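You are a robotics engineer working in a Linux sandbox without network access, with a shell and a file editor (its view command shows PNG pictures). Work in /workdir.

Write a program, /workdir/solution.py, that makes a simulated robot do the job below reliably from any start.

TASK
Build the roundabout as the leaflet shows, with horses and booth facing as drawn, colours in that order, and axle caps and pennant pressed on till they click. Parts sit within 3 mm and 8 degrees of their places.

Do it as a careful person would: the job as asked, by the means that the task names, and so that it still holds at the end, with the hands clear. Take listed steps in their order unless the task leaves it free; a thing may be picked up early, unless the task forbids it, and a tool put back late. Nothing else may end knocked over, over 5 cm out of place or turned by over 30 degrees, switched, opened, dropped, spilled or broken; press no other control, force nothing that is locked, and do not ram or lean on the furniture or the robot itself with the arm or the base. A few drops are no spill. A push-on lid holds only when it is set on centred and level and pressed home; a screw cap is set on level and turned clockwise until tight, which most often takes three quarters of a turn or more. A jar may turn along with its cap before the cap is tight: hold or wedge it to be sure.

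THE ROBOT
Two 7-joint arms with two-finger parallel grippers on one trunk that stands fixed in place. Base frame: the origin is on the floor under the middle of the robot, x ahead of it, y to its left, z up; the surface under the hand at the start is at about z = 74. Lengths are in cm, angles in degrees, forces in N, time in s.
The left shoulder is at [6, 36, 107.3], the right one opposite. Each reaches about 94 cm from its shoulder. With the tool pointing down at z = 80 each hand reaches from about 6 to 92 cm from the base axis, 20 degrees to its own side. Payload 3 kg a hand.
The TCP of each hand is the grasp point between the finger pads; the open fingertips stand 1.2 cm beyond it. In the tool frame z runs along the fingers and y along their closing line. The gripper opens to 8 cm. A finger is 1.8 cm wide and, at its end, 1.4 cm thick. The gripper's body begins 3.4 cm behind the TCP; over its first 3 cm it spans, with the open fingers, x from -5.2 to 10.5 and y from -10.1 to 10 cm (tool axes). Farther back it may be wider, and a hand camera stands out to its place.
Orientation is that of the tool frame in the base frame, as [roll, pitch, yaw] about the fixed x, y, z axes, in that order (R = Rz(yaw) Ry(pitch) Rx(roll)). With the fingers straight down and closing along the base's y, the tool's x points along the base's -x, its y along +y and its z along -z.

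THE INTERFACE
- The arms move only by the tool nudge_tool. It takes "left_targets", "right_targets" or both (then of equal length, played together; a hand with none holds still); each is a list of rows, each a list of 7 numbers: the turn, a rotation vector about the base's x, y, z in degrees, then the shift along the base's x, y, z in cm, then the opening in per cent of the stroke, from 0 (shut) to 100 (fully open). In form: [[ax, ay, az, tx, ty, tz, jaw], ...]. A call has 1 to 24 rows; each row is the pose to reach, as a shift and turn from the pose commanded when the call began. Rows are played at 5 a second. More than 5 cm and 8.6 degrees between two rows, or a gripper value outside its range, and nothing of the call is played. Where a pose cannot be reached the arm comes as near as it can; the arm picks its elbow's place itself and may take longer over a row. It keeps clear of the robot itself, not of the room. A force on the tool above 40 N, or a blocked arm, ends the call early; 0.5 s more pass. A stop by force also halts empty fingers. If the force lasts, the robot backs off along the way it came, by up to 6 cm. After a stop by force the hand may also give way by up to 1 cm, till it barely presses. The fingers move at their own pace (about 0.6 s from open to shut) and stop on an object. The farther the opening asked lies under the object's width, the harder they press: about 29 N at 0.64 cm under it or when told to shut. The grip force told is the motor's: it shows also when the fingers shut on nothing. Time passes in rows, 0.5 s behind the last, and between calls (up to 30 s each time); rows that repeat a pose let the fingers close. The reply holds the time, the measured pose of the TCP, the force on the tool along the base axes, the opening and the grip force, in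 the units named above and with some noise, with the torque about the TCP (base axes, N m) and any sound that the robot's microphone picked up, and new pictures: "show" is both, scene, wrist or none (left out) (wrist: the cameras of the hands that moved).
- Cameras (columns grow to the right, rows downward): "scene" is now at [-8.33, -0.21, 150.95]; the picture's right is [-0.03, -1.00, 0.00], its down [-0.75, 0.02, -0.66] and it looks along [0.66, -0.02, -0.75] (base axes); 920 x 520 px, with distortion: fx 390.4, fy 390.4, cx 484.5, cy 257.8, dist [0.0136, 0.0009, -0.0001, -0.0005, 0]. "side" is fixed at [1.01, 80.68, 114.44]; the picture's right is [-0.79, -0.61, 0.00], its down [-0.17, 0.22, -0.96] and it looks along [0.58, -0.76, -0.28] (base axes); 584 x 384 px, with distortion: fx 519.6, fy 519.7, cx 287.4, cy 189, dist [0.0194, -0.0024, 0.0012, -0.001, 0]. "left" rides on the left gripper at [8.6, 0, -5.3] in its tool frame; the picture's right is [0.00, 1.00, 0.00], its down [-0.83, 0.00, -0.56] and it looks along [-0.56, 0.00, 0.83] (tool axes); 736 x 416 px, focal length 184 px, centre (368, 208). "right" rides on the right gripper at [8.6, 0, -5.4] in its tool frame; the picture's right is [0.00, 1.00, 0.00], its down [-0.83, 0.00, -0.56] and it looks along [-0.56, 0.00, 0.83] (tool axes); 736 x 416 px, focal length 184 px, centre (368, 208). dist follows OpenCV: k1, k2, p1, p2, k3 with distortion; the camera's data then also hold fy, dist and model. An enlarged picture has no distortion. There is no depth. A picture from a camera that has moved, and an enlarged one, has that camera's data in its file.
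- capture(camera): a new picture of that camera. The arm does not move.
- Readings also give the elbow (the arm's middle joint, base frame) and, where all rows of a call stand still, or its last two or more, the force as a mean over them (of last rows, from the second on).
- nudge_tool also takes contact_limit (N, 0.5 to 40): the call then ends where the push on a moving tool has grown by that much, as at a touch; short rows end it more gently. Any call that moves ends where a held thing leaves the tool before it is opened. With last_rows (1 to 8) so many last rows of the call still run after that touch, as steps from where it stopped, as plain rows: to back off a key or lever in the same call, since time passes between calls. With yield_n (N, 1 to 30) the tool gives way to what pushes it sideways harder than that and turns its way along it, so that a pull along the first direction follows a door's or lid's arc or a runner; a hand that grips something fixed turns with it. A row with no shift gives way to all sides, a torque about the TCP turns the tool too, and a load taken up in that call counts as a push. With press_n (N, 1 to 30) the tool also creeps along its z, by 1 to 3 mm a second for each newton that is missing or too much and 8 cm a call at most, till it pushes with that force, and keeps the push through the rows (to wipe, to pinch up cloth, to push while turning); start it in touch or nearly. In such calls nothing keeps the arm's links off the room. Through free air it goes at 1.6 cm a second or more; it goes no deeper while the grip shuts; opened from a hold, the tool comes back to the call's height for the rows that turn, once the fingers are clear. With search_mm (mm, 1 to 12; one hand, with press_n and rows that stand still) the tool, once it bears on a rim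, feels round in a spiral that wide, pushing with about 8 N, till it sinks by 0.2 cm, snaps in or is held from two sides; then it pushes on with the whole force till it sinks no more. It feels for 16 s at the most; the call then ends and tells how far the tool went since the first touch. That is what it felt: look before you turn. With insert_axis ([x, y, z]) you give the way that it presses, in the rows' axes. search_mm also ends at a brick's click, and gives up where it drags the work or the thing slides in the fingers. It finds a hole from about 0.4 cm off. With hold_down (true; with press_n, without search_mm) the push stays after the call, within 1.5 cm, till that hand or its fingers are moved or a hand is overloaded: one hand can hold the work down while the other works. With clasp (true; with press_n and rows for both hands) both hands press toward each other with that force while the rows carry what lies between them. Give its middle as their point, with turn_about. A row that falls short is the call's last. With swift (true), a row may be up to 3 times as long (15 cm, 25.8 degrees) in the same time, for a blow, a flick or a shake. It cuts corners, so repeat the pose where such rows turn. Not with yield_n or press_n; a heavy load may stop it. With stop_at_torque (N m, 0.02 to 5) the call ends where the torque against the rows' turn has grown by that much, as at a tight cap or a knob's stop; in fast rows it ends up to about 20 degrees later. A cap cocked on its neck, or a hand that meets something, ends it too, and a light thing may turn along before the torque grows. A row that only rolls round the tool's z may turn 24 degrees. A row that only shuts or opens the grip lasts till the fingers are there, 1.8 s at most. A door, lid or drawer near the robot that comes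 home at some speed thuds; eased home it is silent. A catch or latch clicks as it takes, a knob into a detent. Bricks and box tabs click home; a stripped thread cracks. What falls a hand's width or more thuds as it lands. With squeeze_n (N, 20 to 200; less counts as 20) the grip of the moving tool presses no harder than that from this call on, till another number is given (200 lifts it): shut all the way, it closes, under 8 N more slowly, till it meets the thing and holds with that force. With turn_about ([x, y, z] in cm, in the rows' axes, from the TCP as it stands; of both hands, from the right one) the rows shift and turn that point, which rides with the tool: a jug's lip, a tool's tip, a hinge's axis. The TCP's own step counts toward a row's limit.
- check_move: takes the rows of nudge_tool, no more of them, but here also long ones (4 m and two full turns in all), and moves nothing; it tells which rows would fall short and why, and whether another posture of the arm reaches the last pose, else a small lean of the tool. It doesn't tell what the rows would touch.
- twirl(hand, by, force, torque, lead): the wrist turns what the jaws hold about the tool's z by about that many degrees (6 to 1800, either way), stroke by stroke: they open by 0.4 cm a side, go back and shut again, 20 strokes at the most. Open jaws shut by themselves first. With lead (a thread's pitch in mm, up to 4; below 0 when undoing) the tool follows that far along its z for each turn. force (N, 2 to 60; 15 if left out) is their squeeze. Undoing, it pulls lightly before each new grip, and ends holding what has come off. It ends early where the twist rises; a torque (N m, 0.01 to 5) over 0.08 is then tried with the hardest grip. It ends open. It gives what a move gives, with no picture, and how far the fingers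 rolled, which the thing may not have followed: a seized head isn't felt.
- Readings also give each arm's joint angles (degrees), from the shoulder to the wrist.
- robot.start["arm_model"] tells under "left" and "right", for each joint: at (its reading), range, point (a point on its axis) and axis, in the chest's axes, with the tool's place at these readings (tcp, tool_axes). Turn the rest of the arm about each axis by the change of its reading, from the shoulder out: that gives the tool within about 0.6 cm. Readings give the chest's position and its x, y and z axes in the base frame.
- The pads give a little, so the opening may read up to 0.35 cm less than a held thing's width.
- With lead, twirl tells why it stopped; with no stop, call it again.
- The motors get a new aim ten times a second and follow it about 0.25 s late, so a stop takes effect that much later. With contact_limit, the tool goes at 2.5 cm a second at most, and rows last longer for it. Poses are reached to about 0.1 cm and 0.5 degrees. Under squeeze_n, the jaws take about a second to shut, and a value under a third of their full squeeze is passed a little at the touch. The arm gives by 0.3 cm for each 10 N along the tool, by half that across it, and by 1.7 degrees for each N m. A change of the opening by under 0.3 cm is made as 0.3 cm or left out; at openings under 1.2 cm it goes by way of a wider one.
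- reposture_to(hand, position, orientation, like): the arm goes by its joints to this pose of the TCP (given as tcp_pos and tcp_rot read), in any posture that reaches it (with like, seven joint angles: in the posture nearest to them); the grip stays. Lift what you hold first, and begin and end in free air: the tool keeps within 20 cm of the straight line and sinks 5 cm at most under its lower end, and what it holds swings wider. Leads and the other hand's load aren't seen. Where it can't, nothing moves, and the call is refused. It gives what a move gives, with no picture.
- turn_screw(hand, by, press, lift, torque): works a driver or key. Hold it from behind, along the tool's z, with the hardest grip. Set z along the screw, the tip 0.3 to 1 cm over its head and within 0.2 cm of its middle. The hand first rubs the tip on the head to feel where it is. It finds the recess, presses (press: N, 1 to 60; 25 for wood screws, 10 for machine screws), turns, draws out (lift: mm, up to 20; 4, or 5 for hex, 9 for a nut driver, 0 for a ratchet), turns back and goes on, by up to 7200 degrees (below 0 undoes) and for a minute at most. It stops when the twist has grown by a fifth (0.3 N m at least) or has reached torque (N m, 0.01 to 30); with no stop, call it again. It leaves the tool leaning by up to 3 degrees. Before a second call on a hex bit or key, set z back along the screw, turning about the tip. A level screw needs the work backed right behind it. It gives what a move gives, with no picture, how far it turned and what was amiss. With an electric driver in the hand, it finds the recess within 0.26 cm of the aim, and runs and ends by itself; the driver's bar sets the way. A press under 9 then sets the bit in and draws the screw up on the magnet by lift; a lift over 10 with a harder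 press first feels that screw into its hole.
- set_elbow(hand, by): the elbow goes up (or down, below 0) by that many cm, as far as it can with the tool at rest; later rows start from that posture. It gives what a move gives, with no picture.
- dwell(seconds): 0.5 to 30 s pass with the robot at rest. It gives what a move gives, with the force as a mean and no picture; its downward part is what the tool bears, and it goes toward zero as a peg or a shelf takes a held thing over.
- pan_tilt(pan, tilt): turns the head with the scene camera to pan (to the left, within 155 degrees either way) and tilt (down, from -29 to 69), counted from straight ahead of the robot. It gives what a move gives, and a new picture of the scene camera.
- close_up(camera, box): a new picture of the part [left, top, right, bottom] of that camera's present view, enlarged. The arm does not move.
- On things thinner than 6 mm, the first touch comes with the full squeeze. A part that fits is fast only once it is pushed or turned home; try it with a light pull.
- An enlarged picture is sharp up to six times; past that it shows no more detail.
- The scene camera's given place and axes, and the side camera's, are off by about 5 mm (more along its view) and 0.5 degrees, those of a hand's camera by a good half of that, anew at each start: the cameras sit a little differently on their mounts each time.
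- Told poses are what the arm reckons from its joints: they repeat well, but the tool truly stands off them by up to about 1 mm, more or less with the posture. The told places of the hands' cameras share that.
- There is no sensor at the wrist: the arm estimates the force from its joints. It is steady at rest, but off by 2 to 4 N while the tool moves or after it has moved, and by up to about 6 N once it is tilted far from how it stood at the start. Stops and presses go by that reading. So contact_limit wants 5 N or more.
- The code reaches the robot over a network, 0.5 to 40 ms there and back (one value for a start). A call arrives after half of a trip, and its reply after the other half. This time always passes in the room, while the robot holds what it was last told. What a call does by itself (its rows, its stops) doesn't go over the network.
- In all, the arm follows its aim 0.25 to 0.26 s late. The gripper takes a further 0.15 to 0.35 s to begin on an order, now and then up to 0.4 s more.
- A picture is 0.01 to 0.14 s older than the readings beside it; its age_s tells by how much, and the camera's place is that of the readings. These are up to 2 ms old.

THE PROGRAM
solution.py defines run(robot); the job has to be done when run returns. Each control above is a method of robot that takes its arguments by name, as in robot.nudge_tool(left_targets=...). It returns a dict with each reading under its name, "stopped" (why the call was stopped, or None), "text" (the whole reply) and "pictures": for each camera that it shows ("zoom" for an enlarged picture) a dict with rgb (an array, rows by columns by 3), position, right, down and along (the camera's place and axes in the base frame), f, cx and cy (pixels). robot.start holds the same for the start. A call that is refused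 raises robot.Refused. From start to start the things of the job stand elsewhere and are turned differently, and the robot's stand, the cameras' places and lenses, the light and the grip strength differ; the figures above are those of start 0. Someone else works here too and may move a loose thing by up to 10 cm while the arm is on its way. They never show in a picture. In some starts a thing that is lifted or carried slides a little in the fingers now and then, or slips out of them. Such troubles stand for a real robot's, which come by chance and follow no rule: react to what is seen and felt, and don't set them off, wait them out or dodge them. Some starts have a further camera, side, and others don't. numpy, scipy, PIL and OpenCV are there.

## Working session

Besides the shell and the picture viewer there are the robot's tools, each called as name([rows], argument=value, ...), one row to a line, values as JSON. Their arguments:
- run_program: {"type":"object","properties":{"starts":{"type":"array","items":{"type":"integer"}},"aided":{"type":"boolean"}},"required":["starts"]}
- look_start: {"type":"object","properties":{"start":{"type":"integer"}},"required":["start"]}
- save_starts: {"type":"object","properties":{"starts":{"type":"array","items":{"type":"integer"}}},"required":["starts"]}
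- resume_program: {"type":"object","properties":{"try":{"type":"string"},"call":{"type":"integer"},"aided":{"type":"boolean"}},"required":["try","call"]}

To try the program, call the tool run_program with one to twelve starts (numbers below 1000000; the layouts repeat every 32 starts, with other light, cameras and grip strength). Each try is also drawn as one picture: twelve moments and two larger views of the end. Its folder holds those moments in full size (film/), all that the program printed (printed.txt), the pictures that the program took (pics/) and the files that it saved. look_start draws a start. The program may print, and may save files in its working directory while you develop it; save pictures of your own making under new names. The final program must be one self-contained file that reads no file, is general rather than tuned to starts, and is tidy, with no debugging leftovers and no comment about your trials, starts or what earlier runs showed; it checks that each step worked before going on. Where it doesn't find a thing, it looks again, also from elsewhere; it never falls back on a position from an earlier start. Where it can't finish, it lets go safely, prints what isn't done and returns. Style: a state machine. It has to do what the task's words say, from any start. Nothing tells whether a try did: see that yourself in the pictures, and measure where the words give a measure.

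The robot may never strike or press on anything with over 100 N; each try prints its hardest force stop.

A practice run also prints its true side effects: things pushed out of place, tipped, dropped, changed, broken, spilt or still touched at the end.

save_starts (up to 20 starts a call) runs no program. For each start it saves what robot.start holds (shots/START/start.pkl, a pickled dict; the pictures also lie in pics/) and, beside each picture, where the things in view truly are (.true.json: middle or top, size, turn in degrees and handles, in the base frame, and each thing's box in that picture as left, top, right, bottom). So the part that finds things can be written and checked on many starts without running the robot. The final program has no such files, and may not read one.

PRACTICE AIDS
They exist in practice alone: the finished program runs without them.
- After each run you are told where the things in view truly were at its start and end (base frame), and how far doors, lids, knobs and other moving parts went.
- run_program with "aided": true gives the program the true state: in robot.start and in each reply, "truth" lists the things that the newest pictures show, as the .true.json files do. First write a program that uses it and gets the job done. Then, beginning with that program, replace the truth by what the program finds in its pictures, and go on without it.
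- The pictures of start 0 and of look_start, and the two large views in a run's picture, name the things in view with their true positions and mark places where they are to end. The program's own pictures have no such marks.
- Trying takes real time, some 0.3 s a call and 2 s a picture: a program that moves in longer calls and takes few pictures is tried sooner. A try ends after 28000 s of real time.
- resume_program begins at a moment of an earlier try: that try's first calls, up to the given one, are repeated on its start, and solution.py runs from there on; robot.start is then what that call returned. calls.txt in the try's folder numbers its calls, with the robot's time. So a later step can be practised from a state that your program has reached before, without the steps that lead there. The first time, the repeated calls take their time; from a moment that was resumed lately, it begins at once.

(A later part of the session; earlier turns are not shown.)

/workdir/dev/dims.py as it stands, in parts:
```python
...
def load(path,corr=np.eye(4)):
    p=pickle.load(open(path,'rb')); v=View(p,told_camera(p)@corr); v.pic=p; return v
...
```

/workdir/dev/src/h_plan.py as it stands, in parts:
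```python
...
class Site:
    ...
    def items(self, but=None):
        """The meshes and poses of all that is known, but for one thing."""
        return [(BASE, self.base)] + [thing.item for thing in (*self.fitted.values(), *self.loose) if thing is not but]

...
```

```bash
cd /workdir/dev && cat src/c_fit.py; cat x_dev.py; cat brief.py; cat off.py; cat t34.py; cat t38.py; cat build.sh
```

```text
# ---------------------------------------------------------------------------------------------
# Pictures, and fitting meshes to their edges
# ---------------------------------------------------------------------------------------------

def told_camera(picture):
    axes = np.column_stack([picture["right"], picture["down"], picture["along"]])
    return pose(Rotation.from_matrix(axes).as_matrix(), picture["position"])


# Each colour is a stretch, and a width round it, in the plane of log(red / green) and
# log(blue / green) that has the table's hue at zero.
HUES = {RED: ((0.5, -0.07), (1.6, -0.16), 0.14), TEAL: ((-0.26, -0.01), (-1.0, -0.03), 0.11),
        GOLD: ((0.18, -0.52), (0.3, -1.4), 0.15), PURPLE: ((0.17, 0.15), (0.36, 0.42), 0.09),
        CREAM: ((0.09, -0.16), (0.11, -0.24), 0.09), GREY: ((0.0, 0.0), (0.04, -0.03), 0.08)}
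DIRECTIONS = 8
EDGE_SLOPE = 0.04
EDGE_TRUST = 0.1


class View:
    """A picture with the pose of its camera and the table's hue as that camera sees it."""

    def __init__(self, picture, camera, table_hue=None, tool=None):
        self.rgb, self.camera, self.table_hue, self.tool = picture["rgb"], camera, table_hue, tool
        self.focal, self.centre = picture["f"], np.array([picture["cx"], picture["cy"]]) - 0.5
        self.size = np.array(self.rgb.shape[1::-1])
        self.screens, self.smaller = [], {}

    def shades(self):
        return np.log(cv2.GaussianBlur(self.rgb.astype(np.float32), (0, 0), 0.8) + 16)

    def hues(self):
        return self.shades[..., ::2] - self.shades[..., 1:2]

    def commonest_hue(self, but=()):
        """The hue that most of the picture has, outside some meshes at their poses."""
        hues = self.hues[::3, ::3][silhouette(self, but)[::3, ::3] == 0]
        hue = np.median(hues, axis=0)
        for width in (0.1, 0.05, 0.03, 0.03):
            hue = np.average(hues, axis=0, weights=1 / (1 + (length(hues - hue) / width) ** 4))
        return hue

    def colours(self):
        """For each colour, how much each pixel looks like it."""
        chroma = self.hues - np.float32(self.table_hue)
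        likeness = []
        for colour in range(len(HUES)):
            start, end, width = (np.float32(entry) for entry in HUES[colour])
            share = np.clip((chroma - start) @ (end - start) / length(end - start) ** 2, 0, 1)
            miss = length(chroma - start - share[..., None] * (end - start))
            likeness.append(1 / (1 + (miss / width) ** 4))
        return np.array(likeness)

    def features(self):
        """The colours, and after them how clear an edge there is across each direction."""
        gx, gy = (cv2.Sobel(self.shades, -1, *order, scale=1 / 8) for order in ((1, 0), (0, 1)))
        slopes = [length(gx * np.float32(np.cos(a)) + gy * np.float32(np.sin(a)))
                  for a in np.arange(DIRECTIONS) * np.pi / DIRECTIONS]
        edges = [cv2.GaussianBlur(np.maximum(slope - other, 0) / (slope + EDGE_SLOPE), (0, 0), 0.7)
                 for slope, other in zip(slopes, np.roll(slopes, DIRECTIONS // 2, axis=0))]
        return np.concatenate([self.colours, edges])

    def scale(self, point):
        """Pixels to the centimetre at a point."""
        return self.focal / max(carry(inverse(self.camera), point)[2], 1.0)

    def reduced(self, factor):
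        """The same view with fewer pixels."""
        divisor = int(1 / factor + 0.35)
        if divisor < 2:
            return self
        if divisor not in self.smaller:
            rgb = cv2.resize(self.rgb, None, fx=1 / divisor, fy=1 / divisor, interpolation=cv2.INTER_AREA)
            cx, cy = (self.centre + 0.5) / divisor
            self.smaller[divisor] = View(dict(rgb=rgb, f=self.focal / divisor, cx=cx, cy=cy), None, self.table_hue)
        small = self.smaller[divisor]
        small.camera, small.screens = self.camera, self.screens
        return small

    def pixels(self, local):
        return self.centre + self.focal * local[..., :2] / np.maximum(local[..., 2:], 1e-3)

    def project(self, points):
        return self.pixels(carry(inverse(self.camera), points))

    def rays(self, pixels):
        flat = (np.asarray(pixels, float) - self.centre) / self.focal
        return np.concatenate([flat, np.ones_like(flat[..., :1])], axis=-1)

    def on_level(self, pixels, height):
        """Where the rays through these pixels meet a level plane."""
        rays = self.rays(pixels) @ self.camera[:3, :3].T
        return self.camera[:3, 3] + rays * (height - self.camera[2, 3]) / rays[..., 2:]

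    def shows(self, pixels, margin=0.0):
        return ((pixels >= margin) & (pixels <= self.size - 1 - margin)).all(-1)

    def behind(self, items):
        """The same view, in which these meshes at their poses hide what lies behind them."""
        other = copy.copy(self)
        other.screens = [(mesh, inverse(self.camera) @ where) for mesh, where in items]
        return other

    def triangles(self, mesh, local):
        """The triangles of a mesh in the camera's frame, and after them those that may hide it."""
        middle, triangles = carry(local, mesh.middle), [carry(local, mesh.triangles)]
        for screen, where in self.screens:
            other = carry(where, screen.middle)
            widths = np.arcsin(np.minimum((mesh.radius / length(middle), screen.radius / length(other)), 1))
            if np.arccos(np.clip(unit(middle) @ unit(other), -1, 1)) < widths.sum():
                triangles.append(carry(where, screen.triangles))
        return np.concatenate(triangles)


def sample(image, pixels):
    pixels = pixels.astype(np.float32)
    return cv2.remap(image, pixels[..., 0], pixels[..., 1], cv2.INTER_LINEAR,
                     borderMode=cv2.BORDER_REPLICATE)


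@dataclass
class Contour:
    """Points on the visible edges of a mesh, and where the picture has an edge next to each."""
    edge: np.ndarray
    fraction: np.ndarray
    points: np.ndarray
    pixels: np.ndarray
    across: np.ndarray
    weight: np.ndarray
    offset: np.ndarray = None
    strength: np.ndarray = None


def contour(mesh, local, view, spacing=6.0):
    """The visible edges of a mesh whose pose is given in the camera's frame."""
    eye = inverse(local)[:3, 3]
    first, second = (((eye - mesh.starts) * normals).sum(1) > 0 for normals in mesh.normals)
    edges = np.flatnonzero((first != second) | (mesh.sharp & first))
    spans = view.pixels(carry(local, mesh.ends[edges])) - view.pixels(carry(local, mesh.starts[edges]))
    shares = np.minimum(length(spans) / spacing, 80)
    counts = np.where(shares > 0.15, np.ceil(shares), 0).astype(int)
    index = np.repeat(np.arange(len(edges)), counts)
    fraction = (np.arange(len(index)) - (np.cumsum(counts) - counts)[index] + 0.5) / counts[index]
    edge = edges[index]
    points = mesh.starts[edge] + (mesh.ends[edge] - mesh.starts[edge]) * fraction[:, None]
    rays = carry(local, points)
    pixels = view.pixels(rays)
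    seen = np.flatnonzero(view.shows(pixels, 3) & (rays[:, 2] > 1))
    depth, _ = cast(view.triangles(mesh, local), rays[seen])
    seen = seen[(1 - depth) * length(rays[seen]) < 0.04]
    across = unit(spans[index] @ np.array([[0.0, 1.0], [-1.0, 0.0]]))
    weight = shares[index] / counts[index]
    return Contour(edge[seen], fraction[seen], points[seen], pixels[seen], across[seen], weight[seen])


def find_edges(line, view, reach):
    """Looks across the contour, so many pixels either way, for the nearest clear edge."""
    if not len(line.points):
        line.offset = line.strength = np.zeros(0)
        return line
    steps = np.arange(-np.ceil(reach) - 3, np.ceil(reach) + 4)
    along = line.across @ np.array([[0.0, 1.0], [-1.0, 0.0]])
    track = line.pixels[:, None] + line.across[:, None] * steps[:, None]
    profile = sum(sample(view.shades, track + side * along[:, None]) for side in (-1.5, 0, 1.5)) / 3
    slope = length(profile[:, 2:] - profile[:, :-2]) / 2
    before, here, after = slope[:, :-2], slope[:, 1:-1], slope[:, 2:]
    steps = steps[2:-2]
    clear = here / (here + EDGE_SLOPE)
    merit = clear * (here >= before) * (here >= after) * np.exp(-0.5 * (steps / reach) ** 2)
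    rows, best = np.arange(len(merit)), merit.argmax(1)
    before, here, after = before[rows, best], here[rows, best], after[rows, best]
    line.offset = steps[best] + np.clip((after - before) / (2 * (2 * here - before - after) + 1e-9), -1, 1)
    line.strength = np.clip((here / EDGE_SLOPE - 0.25) * 2, 0, 1) * (merit[rows, best] > 0)
    return line


def align(tracks, spread, reaches, start=None, spacing=6.0):
    """Finds the parameters that lay meshes on the edges of their pictures.

    A track is (mesh, view, place), where place(parameters) is the mesh's pose in the view's
    camera frame. The parameters are expected within their spread of zero."""
    spread = np.asarray(spread, float)
    values = np.zeros(len(spread)) if start is None else np.array(start, float)
    free = np.flatnonzero(spread > 0)
    for reach in reaches:
        lines = [find_edges(contour(mesh, place(values), view, spacing), view, reach)
                 for mesh, view, place in tracks]

        def misses(trial):
            return np.concatenate([
                ((view.pixels(carry(place(trial), line.points)) - line.pixels) * line.across).sum(1)
                - line.offset for (_, view, place), line in zip(tracks, lines)])

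        miss = misses(values)
        probes = np.diag(spread * 1e-3)[free]
        slopes = np.column_stack([(misses(values + probe) - miss) * 1e3 for probe in probes])
        trust = np.concatenate([line.weight * line.strength for line in lines]) * EDGE_TRUST
        step = np.zeros(len(free))
        for scale in np.geomspace(reach, max(reach / 4, 0.7), 6):
            weight = trust / (1 + ((miss + slopes @ step) / scale) ** 2) ** 2
            step = np.linalg.solve((slopes.T * weight) @ slopes + np.eye(len(free)),
                                   -(slopes.T * weight) @ miss - values[free] / spread[free])
        values[free] += step * spread[free]
    return values


def support(mesh, where, view, spacing=5.0):
    """The share of a mesh's visible edges that the picture bears out."""
    line = find_edges(contour(mesh, inverse(view.camera) @ where, view, spacing), view, 2.0)
    close = np.exp(-0.5 * (line.offset / 1.3) ** 2)
    return (line.weight * line.strength * close).sum() / (line.weight.sum() + 3)


def refine(mesh, guess, views, spread, error, spacing=6.0):
    """Fits a pose that is off by some error (cm), within a spread of three shifts and turns."""
    scale = max(view.scale(guess[:3, 3]) for view in views)
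    reaches = np.geomspace(np.clip(error * scale, 3, 40), 2, 5)
    tracks = [(mesh, view, lambda step, back=inverse(view.camera): back @ nudged(guess, step))
              for view in views]
    return nudged(guess, align(tracks, spread, reaches, spacing=spacing))


def surface(mesh, local, view, count=250):
    """Pixels spread over the visible surface of a mesh, and the colours that they should have."""
    corners = view.pixels(carry(local, mesh.vertices))
    low, high = np.clip(corners.min(0), 0, view.size - 1), np.clip(corners.max(0), 0, view.size - 1)
    step = max(np.sqrt(np.prod(high - low) / count), 1.0)
    pixels = np.stack(np.meshgrid(*(np.arange(a + step / 2, b, step) for a, b in zip(low, high))), -1)
    pixels = pixels.reshape(-1, 2)
    _, which = cast(view.triangles(mesh, local), view.rays(pixels))
    own = (which >= 0) & (which < len(mesh.triangles))
    return pixels[own], mesh.colours[which[own]]


def colour_match(mesh, where, view):
    """The share of a mesh's visible surface that has the right colour in the picture."""
    pixels, colours = surface(mesh, inverse(view.camera) @ where, view)
    columns, rows = np.round(pixels).astype(int).T
    return view.colours[colours, rows, columns].sum() / (len(colours) + 2)


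def search(mesh, guess, view, reach):
    """Slides a mesh level over the picture by up to a reach (cm): the best score and its pose."""
    local = inverse(view.camera) @ guess
    line = contour(mesh, local, view, 3.0)
    pixels, colours = surface(mesh, local, view)
    directions = np.round(np.radians(heading(line.across.T)) / np.pi * DIRECTIONS).astype(int)
    channels = np.concatenate([colours, len(HUES) + directions % DIRECTIONS])
    weights = np.concatenate([np.full(len(colours), 0.4 / (len(colours) + 2)),
                              line.weight / (line.weight.sum() + 3)])
    spots = np.round(np.concatenate([pixels, line.pixels])).astype(int)
    middle = carry(guess, mesh.middle)
    span = int(np.ceil(reach * view.scale(middle)))
    scores = np.zeros((2 * span + 1, 2 * span + 1), np.float32)
    for channel, weight, (x, y) in zip(channels, weights.astype(np.float32), spots):
        left, top = max(x - span, 0), max(y - span, 0)
        window = view.features[channel, top:y + span + 1, left:x + span + 1]
        left, top = left - x + span, top - y + span
        scores[top:top + window.shape[0], left:left + window.shape[1]] += weight * window
    best = np.array(np.unravel_index(scores.argmax(), scores.shape))[::-1] - span
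    return scores.max(), shift(*(view.on_level(view.project(middle) + best, middle[2]) - middle)) @ guess


# ---- development only ----
import pickle,time,traceback
np.set_printoptions(precision=2,suppress=True,linewidth=200)
_log=open('log.txt','w'); _n=[0]; _calls=[0]; _job=[None]
def LOG(*a): print(*a,file=_log,flush=True)
def _ov(view,items,name,text=''):
    im=np.clip(view.rgb.astype(np.float32)*1.3,0,255).astype(np.uint8)
    for mesh,T in items:
        for p in contour(mesh,inverse(view.camera)@T,view,5).pixels:
            x,y=int(round(p[0])),int(round(p[1])); im[y:y+1,x:x+1]=(0,255,0)
    im=np.ascontiguousarray(im[::-1,::-1]) if view.tool is not None else im
    _n[0]+=1; cv2.putText(im,f'{_n[0]} {name} {text}',(4,16),0,.55,(255,255,0),2)
    cv2.imwrite(f'v{_n[0]:03d}_{name}.jpg',im[...,::-1],[1,90]); return _n[0]
def _keep(view,name,**k):
    names={id(v):n for n,v in globals().items() if isinstance(v,Mesh)}; names.update({id(v.mesh):n for n,v in globals().items() if isinstance(v,Kind)})
    pickle.dump(dict(rgb=view.rgb,f=view.focal,cx=view.centre[0]+.5,cy=view.centre[1]+.5,camera=view.camera,tool=view.tool,hue=view.table_hue,screens=[(names[id(m)],view.camera@w) for m,w in view.screens],**k),open(name+'.pkl','wb'))
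def _wrapfit(name):
    f=globals()[name]
    def g(thing,view,*a,**k):
        r=f(thing,view,*a,**k); n=_ov(view,[r.item],name,f'{thing.kind.name} {r.score:.2f}'); _keep(view,f'k{n:03d}',kind=thing.kind.name,guess=thing.pose,found=r.pose)
        LOG(f'   #{n} {name} {thing.kind.name} {r.score:.2f} moved',difference(thing.pose,r.pose),'at',r.pose[:3,3],f'yaw {heading(r.pose[:,0]):.1f} tilt {tilt(r.pose):.1f}','' if r.faced or name=='refit' else 'UNFACED'); return r
    globals()[name]=g
for _f in('relocate','refit'): _wrapfit(_f)
_detect=detect
def detect(view,wanted,known):
    r=_detect(view,wanted,known); n=_ov(view,[t.item for t in r],'detect'); _keep(view.behind(known),f'k{n:03d}',wanted=[k.name for k in wanted])
    LOG(f'   #{n} detect {len(r)}/{len(wanted)}',[(t.kind.name,round(float(t.score),2),t.middle[:2].round(1).tolist(),round(tilt(t.pose))) for t in r if t.score<.75 or len(wanted)<9]); return r
_track=track
def track(items,screens,view,spread):
    step,sc=_track(items,screens,view,spread); o=items[0][1]; M=nudged(o,step)@inverse(o); v=view.behind(screens+[(m,M@w) for m,w in items])
    n=_ov(v,[(m,M@w) for m,w in items],'seat'); _keep(view.behind(screens),f'k{n:03d}',guess=o,found=M@o)
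    LOG(f'   #{n} seat',step,f'{sc:.2f}'); return step,sc
def _wrapstate(name):
    f=getattr(Job,name)
    def g(self):
        _job[0]=self; t=time.process_time(); r=f(self); p=self.plan; x=''
        if p and name in('choose','approach') and r in(State.APPROACH,State.GRASP): x=f'{p.thing.kind.name} {p.arm.side} {"seat" if p.seated else "table"} c{p.cost:.1f} w{p.width}{" SKEW%d"%p.skew if p.skew else ""} pick {p.pick[:3,3]} y{wrapped(hand_yaw(p.pick)):.0f} l{lean_of(p.pick):.0f} place {p.place[:3,3]} y{wrapped(hand_yaw(p.place)):.0f} l{lean_of(p.place):.0f}'
        if name in('carry','release','check') and r in(State.LOWER,State.CHECK,State.CHOOSE): return r
        if p and name in('grasp','lower','press'): x=f'open {p.arm.opening} F {p.arm.force} off {difference(p.place,p.arm.tool)[:3] if name!="grasp" else ""}'
        if name=='calibrate': x=[(a.mount[:3,3],a.offset[:3,3]) for a in self.arms]
        if name=='rehearse': x=[t.kind.name for t in self.errands]
        LOG(f'[{_calls[0]}] {name}->{r.name}',x,f'({time.process_time()-t:.1f}s)'); return r
    setattr(Job,name,g)
for _s in State:
    if _s is not State.DONE: _wrapstate(_s.name.lower())
NAMES={'idler gear':IDLER,'red crank wheel':CRANK,'roundabout deck':DECK,'purple striped drum':PURPLE_DRUM,'red striped drum':RED_DRUM,'striped canopy':CANOPY,'thrust collar':COLLAR,'large gear':GEAR,'pay booth':BOOTH,'red horse':RED_HORSE,'teal horse':TEAL_HORSE,'yellow horse':YELLOW_HORSE,'axle cap':CAP}
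class _Spy:
    def __init__(s,r): s.r=r; s.start=r.start; s.Refused=r.Refused; s.keys=set(r.start); s.wall=99; s.said=set()
    def __getattr__(s,n):
        def f(**k):
            _calls[0]+=1
            try: r=getattr(s.r,n)(**k)
            except s.Refused as e: LOG(f'   call {_calls[0]} {n} REFUSED',e,k.get('hand'),np.round(k.get('position',0))); raise
            if n=='check_move' and 'every row' not in r['text']: LOG('   check:',r['text'][:150])
            if n!='check_move':
                new={a:b for a,b in r.items() if a not in s.keys and a not in('pictures','truth','text','stopped') and not any(w in a for w in('joints allow','mean force','stopped in'))}
                if r['stopped'] or new and n in('nudge_tool','reposture_to'): LOG(f'   call {_calls[0]}:',(r['stopped'] or '')[:70],new,[(r[a+'_tcp_pos'],r[a+'_force']) for a in('left','right') if a+'_targets' in k])
            j=_job[0]
            if j and j.site and 'right_elbow' in r:
                w=MAP_CORNER[1]+CELL*np.argmax(j.site.clutter[400]<200); s.wall=min(s.wall,r['right_elbow'][1]-w)
            if 'truth' in r and j and j.site:
                for t in r['truth']:
                    c=np.array(t['centre']); k=NAMES.get(t['name'])
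                    if k and j.site.loose and not any(o.kind is k and length((o.middle-c)[:2])<1.0 or (j.held is o and o.kind is k) for o in [*j.site.loose,*j.site.fitted.values()]) and (t['name'],*c.round()) not in s.said:
                        s.said.add((t['name'],*c.round())); LOG(f'   TRUTH call {_calls[0]}: {t["name"]} at',c,'unknown')
            return r
        return f
def run(robot):
    spy=_Spy(robot)
    try: Job(spy).run()
    except Exception: LOG(traceback.format_exc()); raise
    finally: LOG('elbow-wall',spy.wall,'cpu',time.process_time())
import sys,glob,re
# prints only the unusual lines of run logs
for pat in sys.argv[1:]:
  for run in sorted(glob.glob(f'/workdir/runs/{pat}')):
    print('==',run[14:]); last=''; part=''; n=0
    for l in open(run+'/log.txt'):
        l=l.rstrip(); show=True
        m=re.match(r'\s+#\d+ (relocate|refit) (.*?) ([\d.]+) moved \[(.*?)\]',l)
        if m:
            v=[abs(float(x)) for x in m[4].split()]
            show=float(m[3])<.62 or max(v[:3])>(.35 if m[1]=='relocate' else .2) or max(v[3:])>(8 if m[1]=='relocate' else 3.5)
            l=re.sub(r'\s+',' ',l)
        elif re.match(r'\s+#\d+ seat',l):
            v=[abs(float(x)) for x in l[l.index('[')+1:l.index(']')].split()]; show=max(v[:3])>.15 or v[5]>1.5 or float(l.split()[-1])<.6
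        elif re.match(r'\[\d+\] (survey->CAL|calibrate->REH|rehearse->CHOOSE \[\]|approach->GRASP|grasp->CARRY|lower->RELEASE|lower->PRESS|press->|retreat|inspect->RET|search->CHOOSE)',l): show=False
        elif 'choose->APPROACH' in l:
            part=l; show=' table ' in l
        elif "{'heard': 'snap'}" in l: n+=1; show=False
        elif re.match(r'\s+#1 detect 18/18 \[\]',l): show=False
        if show:
            if part and part!=l: print(re.sub(r'\s+',' ',part)[:150].replace('choose->APPROACH','>>'))
            part=''
            print('  '+re.sub(r'\s+',' ',l.replace('the force on the tool changed by as much','force').replace('stopped in row','stop'))[:int(230)])
    print('  snaps',n)
from env import *
class R: pass
def fake(s):
    r=R(); r.start=pickle.load(open(f'../shots/{s%32}/start.pkl','rb')); return r
def survey(s):
    f=f'det{s}.pkl'
    c=sorted(glob.glob(f'../runs/0[2-9]*_start{s}/k001.pkl'))
    v=loadk(c[-1].split('/')[2],1) if c else loadv(f'../runs/011_start{s}/scene.pkl')
    v.screens=[]
    if not os.path.exists(f):
        B,sc=find_base(v); cam=v.camera
        Bt=shift(*B[:2,3],76)@turn(Z,-90) if c else shift(round((B[0,3]-64.7)/5)*5+64.7,round((B[1,3]-8)/5)*5+8,76)@turn(Z,-90)
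        x=align([(BASE,v,lambda x:inverse(nudged(cam,x))@Bt)],[.5]*6,[3,2,2],start=difference(cam,Bt@inverse(B)@cam)); v.camera=nudged(cam,x)
        th=detect(v,ALL,[(BASE,Bt)]); print('detected',len(th),min(t.score for t in th),[t.kind.name for t in th if tilt(t.pose)>5])
        pickle.dump((Bt,v.camera,[(ALL.index(t.kind),t.pose,t.score) for t in th]),open(f,'wb'))
    Bt,v.camera,th=pickle.load(open(f,'rb')); th=[Thing(ALL[k],p,sc) for k,p,sc in th]
    known=cv2.dilate(silhouette(v,[(BASE,Bt)]+[(t.kind.mesh,t.pose) for t in th]),disc(8))>0
    r=fake(s); site=Site([Arm(r,'left'),Arm(r,'right')],Bt,clutter(v,known)); site.loose=th; site.view=v
    return site
def show(p): return f'{p.arm.side[0]} {"seat" if p.seated else "table"} c{p.cost:.1f} w{p.width} pick {p.pick[:3,3].round(1)} y{wrapped(hand_yaw(p.pick)):.0f} l{lean_of(p.pick):.0f} place {p.place[:3,3].round(1)} y{wrapped(hand_yaw(p.place)):.0f} l{lean_of(p.place):.0f}'
from off import *
def simulate(s,verbose=False):
    site=survey(s); t0=time.time(); out=[]
    future=copy.copy(site); future.loose,future.fitted=list(site.loose),{}; errands=[]
    for seat in SEATS:
        things=[t for t in future.loose if t.kind is seat.kind]
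        plans=[p for t in things for p in Planner(future,t,seat).options()[:1]]
        future.loose.remove(min(plans,key=lambda p:p.cost).thing if plans else things[0]); errands+=[] if plans else things[:1]
        future.fitted[seat]=Thing(seat.kind,future.where(seat))
    def put(p):
        T=p.place@inverse(p.grip); T=shift(*T[:2,3],74)@turn(Z,heading(T[:,0])) if tilt(T)<25 else T; p.thing.pose=T
    for t in errands:
        plans=Planner(site,t,None).options()
        out.append(f'  errand {t.kind.name} {t.middle.round(1)} '+(show(plans[0]) if plans else 'NONE'))
        if plans: put(plans[0])
    for seat in SEATS:
        for k in range(4):
            plans=[p for t in site.loose if t.kind is seat.kind for p in Planner(site,t,seat).options()]
            if not plans: out.append(f'  {seat.kind.name} NONE'); site.fitted[seat]=Thing(seat.kind,site.where(seat)); break
            p=min(plans,key=lambda p:p.cost)
            if verbose or not p.seated or p.cost>4 or p.skew: out.append(f'  {seat.kind.name:13s} {show(p)} sk{p.skew} n{len(plans)}')
            if p.seated: site.loose.remove(p.thing); site.fitted[seat]=Thing(seat.kind,site.where(seat)); break
            put(p)
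    print('start',s,site.base[:2,3].round(1),f'{time.time()-t0:.0f}s'); print('\n'.join(out),flush=True)
if __name__=='__main__':
    for s in sys.argv[1:]: simulate(int(s))
from off import *
site=survey(10); t=next(t for t in site.loose if t.kind is IDLER); site.loose=[o for o in site.loose if o is t or length(o.middle-t.middle)>12]; print(t.middle,site.base[:3,3])
P=Planner(site,t,None); g=grips_of(t); tools=t.pose@g.tools
h=np.maximum(P.tight,relief([t.item],.12,.06)); g0=g.widths==1.3; tools=tools[g0]
ov=overhang(h,tools,hand_points(2.0))
for arm in site.arms:
    K=arm.kinematics; j,m=K.solve(tools); room=np.minimum(j-K.limits[:,0],K.limits[:,1]-j); room[:,3]=np.minimum(room[:,3],j[:,3]-27)
    L=K.links(j); r,c=cells(L); cl=(L[...,2]-P.skyline.arm[r//10,c//10])
    seen=set()
    for k in np.argsort(ov):
        key=(round(wrapped(hand_yaw(tools[k]))),round(lean_of(tools[k])))
        if m[k]<.3 and key not in seen and ov[k]<1: seen.add(key); print(arm.side,key,f'room {room[k].min():.0f}@{room[k].argmin()} over {ov[k]:.2f} link {cl[k].min():.1f}@{cl[k].argmin()}',L[k,cl[k].argmin()].round(1))
print((site.clutter[780:900:10,760:960:20]-74).round().astype(int))
#!/bin/bash
# usage: build.sh [extra files...]
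cd /workdir/dev; cat src/[a-x]_*.py "$@" > ../solution.py
```

```bash
cd /workdir/dev && python brief.py '022_start0' '022_start1' '022_start2' | cut -c1-220 | head -120; tail -n1 ../runs/022_start[012]/log.txt
```

```text
== 022_start0
   #1 detect 18/18 [('red horse', 0.74, [80.3, -7.5], 0)]
[37] >> pay booth right seat c0.0 w2.8 pick [42.49 -9.61 76.31] y75 l-10 place [69.07 -0.26 78.31] y0 l-10 (0.4s)
   #2 relocate pay booth 0.86 moved [ 0.02 0.03 -0. 0. 0. 179.42] at [42.52 -9.54 74. ] yaw 164.2 tilt 0.0
  [42] approach->APPROACH pay booth right seat c0.0 w2.0 pick [42.47 -9.53 76.31] y-16 l-10 place [69.11 -0.3 78.31] y90 l-10 (0.7s)
[90] >> large gear left seat c1.9 w1.8 pick [44.98 17.48 76.1 ] y11 l-46 place [64.53 7.9 78.97] y-165 l-46 (1.0s)
   call 108: stop 5 (left hand): force {} [([64.58, 7.91, 91.2], [1.2, 2.2, -0.3])]
  [109] lower->CARRY open 1.75 F [ 1.4 0.6 -2.1] off [-0. 0.01 12.64] (0.0s)
   call 114: stop 7 (left hand): force {} [([64.52, 7.93, 91.16], [0.9, 1.6, -1.5])]
  [115] lower->CARRY open 1.75 F [ 1.3 1.1 -1.5] off [ 0.09 -0.08 12.63] (0.0s)
   call 121: stop 6 (left hand): force {} [([64.52, 7.85, 91.22], [0.1, 2.5, 0.3])]
  [122] lower->CARRY open 1.75 F [ 1.5 -0.1 -1.8] off [ 0.02 -0.11 12.63] (0.0s)
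   call 128: stop 7 (left hand): force {} [([64.79, 7.91, 91.33], [0.9, 1.8, -2.0])]
  [129] lower->CARRY open 1.75 F [ 1.8 1.8 -2.6] off [-0.01 -0.02 12.59] (0.0s)
   call 135: stop 5 (left hand): force {} [([64.57, 7.79, 91.31], [0.4, 2.3, 0.6])]
  [136] lower->CARRY open 1.75 F [ 1.9 1.4 -1.8] off [ 0.06 0.01 12.59] (0.0s)
   call 142: stop 6 (left hand): force {} [([64.6, 7.96, 91.19], [1.5, 0.7, -1.5])]
  [143] lower->CARRY open 1.75 F [ 2.2 2.3 -4. ] off [ 18.42 -10.96 15.41] (0.1s)
[155] >> large gear left seat c2.0 w1.8 pick [45.97 19.26 76.1 ] y90 l-46 place [64.7 7.75 79.02] y-120 l-46 (1.0s)
   call 173: stop 6 (left hand): force {} [([64.62, 7.75, 91.16], [1.0, 3.5, -0.6])]
  [174] lower->CARRY open 1.75 F [-0.9 2.1 -2.6] off [-0.01 -0.05 12.61] (0.0s)
   call 179: stop 6 (left hand): force {} [([64.65, 7.67, 91.22], [-2.6, 1.5, -0.5])]
  [180] lower->CARRY open 1.75 F [-1.1 2.3 -2.5] off [ 0. 0. 12.6] (0.0s)
   call 186: stop 6 (left hand): force {} [([64.58, 7.64, 91.26], [0.9, 2.0, -0.1])]
  [187] lower->CARRY open 1.75 F [-0.7 3.3 -1.4] off [-0.01 -0.01 12.6 ] (0.0s)
   call 193: stop 6 (left hand): force {} [([64.59, 7.82, 91.07], [-2.5, 2.0, -1.1])]
  [194] lower->CARRY open 1.75 F [-0.8 2.5 -1.7] off [ 0.01 0.1 12.56] (0.0s)
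   call 200: stop 7 (left hand): force {} [([64.64, 7.74, 91.16], [-1.2, 3.6, -0.6])]
  [201] lower->CARRY open 1.75 F [-0.7 2.3 -2.2] off [ 0.12 -0.04 12.62] (0.0s)
[337] >> red horse left seat c3.6 w1.05 pick [80.21 -7.56 77.08] y-162 l-46 place [69.32 8.13 82.49] y90 l-46 (0.5s)
   call 349 reposture_to REFUSED it found no way there; nothing moved left [76. 4. 90.]
   call 351 reposture_to REFUSED it found no way there; nothing moved left [ 76. 4. 102.]
[462] >> teal horse right seat c1.4 w1.05 pick [ 72.13 -27.57 76.83] y-22 l-38 place [62.08 4.31 82.2 ] y149 l-38 (0.3s)
   call 474 reposture_to REFUSED it found no way there; nothing moved right [62. 4. 91.]
  [560] choose->APPROACH pennant left table c9.7 w1.4 pick [49.51 1.48 75.35] y37 l0 place [49.24 14.63 75.39] y-173 l0 (1.4s)
   #128 relocate pennant 0.87 moved [ 0.36 -0.07 -0. -1.85 -1.96 0.03] at [48.6 1.83 74.77] yaw -21.2 tilt 89.2
  [584] choose->APPROACH pennant left table c11.2 w1.4 pick [48.31 1.09 75.67] y-111 l-46 place [48.17 14.88 75.6 ] y-101 l31 (0.8s)
[605] >> pennant left seat c1.1 w1.4 pick [48.18 14.06 75.35] y4 l0 place [64.74 7.98 89.6 ] y-60 l0 (0.3s)
   #133 relocate pennant 0.87 moved [ -0.22 -0.09 -0. 0. 0. -10.43] at [47.96 13.97 74. ] yaw -36.9 tilt 0.0
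   call 613: stop 5 (left hand): force {} [([47.94, 13.98, 75.57], [-2.9, -1.0, -1.3])]
   call 625: stop 5 (left hand): force {} [([64.67, 7.97, 90.72], [-2.8, -0.7, -2.0])]
  [626] lower->CARRY open 1.32 F [-0.4 -0.9 -1.4] off [ 0.04 -0. 1.25] (0.0s)
   call 631: stop 6 (left hand): force {} [([64.65, 8.16, 90.51], [-1.6, -0.7, -2.0])]
  [632] lower->CARRY open 1.32 F [-0.7 -1.4 -2.6] off [-0.01 -0.01 1.29] (0.0s)
   call 638: stop 5 (left hand): force {} [([64.78, 7.91, 90.71], [-2.8, 0.0, -0.3])]
  [639] lower->CARRY open 1.32 F [-0.6 -2.1 -4. ] off [-0.02 -0.01 1.29] (0.0s)
   call 645: stop 6 (left hand): force {} [([64.62, 8.16, 90.53], [0.0, 0.5, -3.3])]
  [646] lower->CARRY open 1.32 F [-1.6 -0.5 -2. ] off [-0.04 -0.01 1.24] (0.0s)
   call 652: stop 6 (left hand): force {} [([64.68, 8.13, 90.6], [-2.7, 0.5, -1.8])]
  [653] lower->CARRY open 1.32 F [-0.8 -2.4 -3.9] off [ 0.03 -0.06 1.23] (0.0s)
   call 659: stop 6 (left hand): force {} [([64.57, 8.0, 90.73], [0.1, -1.2, -3.0])]
  [660] lower->CARRY open 1.32 F [-2.8 -1.4 -2.8] off [16.76 -5.95 15.39] (0.1s)
[672] >> pennant left seat c1.1 w1.4 pick [48.06 14.01 75.35] y15 l0 place [64.7 8.01 89.6 ] y-75 l0 (0.3s)
   call 690: stop 10 (left hand): the force on the tool changed by as muc {} [([64.7, 8.05, 89.96], [0.1, -0.2, -2.1])]
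  [695] choose->INSPECT (0.0s)
  elbow-wall 15.289999999999992 cpu 118.607311046
  snaps 3
== 022_start1
[37] >> pay booth right seat c0.0 w2.0 pick [ 77.43 -20.36 76.31] y-6 l-10 place [69.06 -0.33 78.31] y90 l-10 (0.4s)
  [46] approach->CHOOSE (1.4s)
[143] >> crank wheel right seat c1.4 w3.6 pick [53.42 -7.02 75.42] y36 l0 place [64.63 -0.55 78.36] y45 l0 (0.6s)
  [158] carry->CARRY (1.1s)
   call 166: stop 6 (right hand): the force on the tool changed by as muc {} [([64.87, -0.34, 80.12], [-0.3, 0.0, 1.0])]
  [167] lower->CARRY open 3.44 F [-0.4 -0.6 -0.8] off [-0.08 -0.03 2.17] (0.0s)
   call 172: stop 6 (right hand): the force on the tool changed by as muc {} [([64.84, -0.35, 80.1], [-0.3, -0.7, 0.1])]
  [173] lower->CARRY open 3.44 F [-1. -0.7 -1. ] off [-0.04 -0.04 2.17] (0.0s)
   call 179: stop 5 (right hand): the force on the tool changed by as muc {} [([64.93, -0.32, 80.1], [-1.4, -0.1, 0.7])]
  [180] lower->CARRY open 3.44 F [-0.5 -0.6 -1. ] off [-0.05 -0.04 2.15] (0.0s)
[241] >> deck left seat c0.7 w2.2 pick [73.7 28.69 75.8 ] y-136 l-46 place [64.7 8.24 81. ] y90 l-46 (0.7s)
   call 254: stop 4 (left hand): the held thing left the tool; the comman {'heard': 'thud'} [([73.72, 28.85, 95.73], [-0.9, 1.4, 1.8])]
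  [254] recover->SEARCH (0.0s)
   TRUTH call 255: roundabout deck at [73.7 28.7 75. ] unknown
   #54 detect 1/1 [('deck', 0.91, [73.7, 28.6], 0)]
[263] >> deck left seat c0.7 w2.2 pick [73.59 28.4 75.8 ] y-109 l-46 place [64.82 8.21 81. ] y60 l-46 (0.8s)
   #58 seat [ 0.01 -0.02 -0. 0.01 0.01 0.01] 0.54
[286] >> red horse right seat c0.6 w1.05 pick [ 68.9 -19.29 76.83] y-66 l-38 place [69.31 7.7 82.23] y-90 l-38 (0.7s)
   call 296: stop 3 (right hand): the held thing left the tool; the comma {} [([68.82, -19.24, 78.74], [-0.5, -1.0, -2.0])]
  [296] recover->SEARCH (0.0s)
   TRUTH call 297: red horse at [ 68.7 -19. 75.9] unknown
   #61 detect 1/1 [('red horse', 0.81, [68.7, -19.0], 0)]
  [378] choose->APPROACH yellow horse left table c12.7 w3.35 pick [79.52 11.99 77.42] y-35 l10 place [40.01 0.98 77.46] y-60 l10 (0.9s)
  [383] approach->APPROACH yellow horse left table c10.0 w1.05 SKEW-18 pick [79.67 12.12 76.87] y-144 l-10 place [40.13 0.93 76.9 ] y150 l-10 (1.3s)
   call 395: {'heard': 'thud'} []
   call 396: stop 1 (left hand): the held thing left the tool; the comman {} [([40.09, 1.17, 88.04], [0.2, 0.6, 2.7])]
  [396] recover->RELEASE (0.0s)
   TRUTH call 398: yellow horse at [33.9 -9.5 75.6] unknown
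   #82 relocate yellow horse 0.02 moved [ 0.49 -1.38 -0. 0. 0. -19.1 ] at [40.49 -0.32 74. ] yaw -139.3 tilt 0.0
  [401] choose->SEARCH (0.0s)
   #83 detect 1/1 [('yellow horse', 0.85, [33.8, -9.4], 87)]
[526] >> canopy right seat c1.6 w1.8 pick [ 91.62 -29.53 77.27] y175 l-38 place [64.68 7.92 88.87] y-75 l-38 (0.4s)
   call 539 reposture_to REFUSED it found no way there; nothing moved right [82. -9. 97.]
   call 541 reposture_to REFUSED it found no way there; nothing moved right [ 82. -8. 104.]
  [559] choose->APPROACH pennant right table c13.7 w3.72 pick [67.17 -9.93 75.35] y84 l0 place [ 48.43 -13.82 75.39] y-156 l0 (1.2s)
  [580] choose->APPROACH pennant right table c11.3 w1.4 pick [ 47.36 -15.06 75.68] y25 l-46 place [48.29 -0.85 75.6 ] y109 l31 (0.8s)
   #121 relocate pennant 0.90 moved [ -0.21 0.12 -0. 0. 0. -15.04] at [47.89 -0.08 74. ] yaw 165.6 tilt 0.0
[601] >> pennant left seat c1.1 w1.4 pick [47.89 -0.08 75.35] y-179 l0 place [64.65 8.03 89.6 ] y-75 l0 (0.3s)
   call 621: stop 9 (left hand): force {} [([64.73, 8.0, 89.79], [-1.5, 1.4, 4.3])]
  [627] choose->INSPECT (0.0s)
  elbow-wall 14.509999999999998 cpu 110.960824091
  snaps 3
== 022_start2
  [37] rehearse->CHOOSE ['pennant'] (13.7s)
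  [37] choose->APPROACH pennant right table c11.6 w3.72 pick [81.44 -2.56 75.56] y46 l20 place [43.31 -2.31 75.6 ] y136 l20 (0.2s)
[58] >> pay booth right seat c0.0 w2.0 pick [ 76.9 -13.55 76.31] y-25 l-10 place [74.08 -5.33 78.31] y90 l-10 (0.3s)
  [68] approach->CHOOSE (1.4s)
[91] >> thrust collar left seat c10.5 w1.8 pick [81.97 9.23 75.64] y150 l-38 place [69.77 3.08 79.57] y30 l-38 (0.8s)
   call 107 reposture_to REFUSED it found no way there; nothing moved left [70. 3. 95.]
[197] >> axle cap left seat c1.8 w1.3 pick [52.12 3.19 75.53] y30 l-10 place [69.67 -2.5 79.45] y-60 l-10 (0.9s)
   call 217: stop 10 (left hand): the force on the tool changed by as muc {} [([69.72, -2.51, 79.53], [-0.5, 0.8, 0.9])]
[245] >> deck left seat c0.7 w2.2 pick [77.16 20.04 75.81] y114 l-46 place [69.44 2.95 81. ] y-165 l-46 (0.8s)
   #46 seat [-0.01 -0. -0. 0. -0. -0. ] 0.42
   call 264: stop 21 (left hand): the force on the tool changed by as muc {} [([69.72, 3.18, 81.01], [0.3, -0.1, 0.2])]
  [320] choose->APPROACH yellow horse left table c6.4 w1.05 pick [58.1 0.73 76.86] y-102 l-10 place [47.87 13.93 76.9 ] y30 l-10 (1.5s)
  [364] choose->APPROACH yellow horse right table c14.9 w1.05 SKEW-32 pick [ 92.51 -29.55 76.83] y41 l37 place [54.14 -4.23 77.05] y120 l31 (0.8s)
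  [528] choose->APPROACH pennant right table c11.3 w1.4 pick [42.71 -3.12 75.64] y47 l-46 place [48.32 -0.84 75.6 ] y111 l31 (0.9s)
   #106 relocate pennant 0.86 moved [ -0.17 0.01 -0. 0. 0. -11.61] at [47.94 -0.18 74. ] yaw 169.0 tilt 0.0
[549] >> pennant left seat c1.1 w1.4 pick [47.94 -0.18 75.35] y-176 l0 place [69.6 3. 89.6] y-75 l0 (0.3s)
  [575] choose->INSPECT (0.0s)
  elbow-wall 18.699999999999996 cpu 102.023817963
  snaps 3
==> ../runs/022_start0/log.txt <==
elbow-wall 15.289999999999992 cpu 118.607311046

==> ../runs/022_start1/log.txt <==
elbow-wall 14.509999999999998 cpu 110.960824091

==> ../runs/022_start2/log.txt <==
elbow-wall 18.699999999999996 cpu 102.023817963
```

```bash
cd /workdir/dev && cat ../start0/pics/000_scene.json | head -c 600; echo; python - <<'E'
import pickle
s=pickle.load(open('../shots/10/start.pkl','rb'))
print({k:v for k,v in s.items() if k not in('pictures','text')})
E
```

```text
{"position": [-8.33, -0.21, 150.95], "right": [-0.0257, -0.9997, 0.0], "down": [-0.7488, 0.0193, -0.6625], "along": [0.6623, -0.017, -0.7491], "f": 390.4, "cx": 484.5, "cy": 257.8, "fy": 390.4, "dist": [0.0136, 0.0009, -0.0001, -0.0005, 0], "model": "radial", "age_s": 0.104}
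{'stopped': None, 't': 0.0, 'left_tcp_pos': [58.41, 9.69, 98.29], 'left_tcp_rot': [180.0, 0.0, 180.0], 'left_force': [0.0, 0.0, 0.0], 'left_wrist_torque': [0.0, 0.0, 0.0], 'left_opening': 8.01, 'left_grasp_force': 0.0, 'left_joint angles': [20.2, 12.2, 6.8, 116.4, -1.8, 51.5, 27.9], 'left_elbow': [19.4, 30.01, 136.5], 'right_tcp_pos': [61.7, -32.57, 104.77], 'right_tcp_rot': [180.0, 0.0, 180.0], 'right_force': [0.0, 0.0, 0.0], 'right_wrist_torque': [0.0, 0.0, 0.0], 'right_opening': 8.01, 'right_grasp_force': 0.0, 'right_joint angles': [5.5, 3.0, -2.0, 118.4, 0.1, 58.6, 3.4], 'right_elbow': [15.91, -35.29, 138.39], 'chest position': [0.01, 0.01, 107.31], 'chest axes': [[1.0, 0.0004, 0.0], [-0.0004, 1.0, 0.0], [0.0, 0.0, 1.0]], 'head pan, tilt': [5.6, 47.7], 'arm_model': {'left': {'at': [20.19, 12.19, 6.76, 116.44, -1.83, 51.45, 27.93], 'range': [[-164.0, 164.0], [-99.0, 99.0], [-164.0, 164.0], [6.0, 174.0], [-164.0, 164.0], [-33.0, 179.0], [-209.0, 119.0]], 'point': [[6.0, 36.0, 0.0], [6.0, 36.0, 0.0], [12.26, 33.7, 30.89], [19.44, 30.02, 29.16], [50.65, 13.78, 11.69], [50.65, 13.78, 11.69], [58.42, 9.66, 0.99]], 'axis': [[0.0, 0.0, -1.0], [0.3451, 0.9386, 0.0], [-0.1982, 0.0729, -0.9775], [0.4506, 0.8924, -0.0248], [-0.6912, 0.3664, 0.6229], [0.4685, 0.8835, 0.0001], [-0.0003, 0.0, 1.0]], 'slides': [False, False, False, False, False, False, False], 'tcp': [58.43, 9.66, -9.01], 'tool_axes': [[-1.0, 0.0, -0.0003], [0.0, 1.0, 0.0], [0.0003, 0.0, -1.0]]}, 'right': {'at': [5.53, 3.03, -2.05, 118.35, 0.12, 58.64, 3.39], 'range': [[-164.0, 164.0], [-99.0, 99.0], [-164.0, 164.0], [6.0, 174.0], [-164.0, 164.0], [-33.0, 179.0], [-209.0, 119.0]], 'point': [[6.0, -36.0, 0.0], [6.0, -36.0, 0.0], [7.66, -35.84, 31.56], [15.88, -35.34, 31.12], [52.9, -33.11, 18.17], [52.9, -33.11, 18.17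], [61.68, -32.59, 7.47]], 'axis': [[0.0, 0.0, 1.0], [-0.0964, 0.9953, 0.0], [0.0526, 0.0051, 0.9986], [-0.0608, 0.9982, -0.0019], [0.8523, 0.0509, -0.5206], [-0.0596, 0.9982, 0.0], [-0.0003, -0.0001, -1.0]], 'slides': [False, False, False, False, False, False, False], 'tcp': [61.68, -32.59, -2.53], 'tool_axes': [[-1.0, -0.0004, 0.0003], [-0.0004, 1.0, -0.0001], [-0.0003, -0.0001, -1.0]]}}}
```

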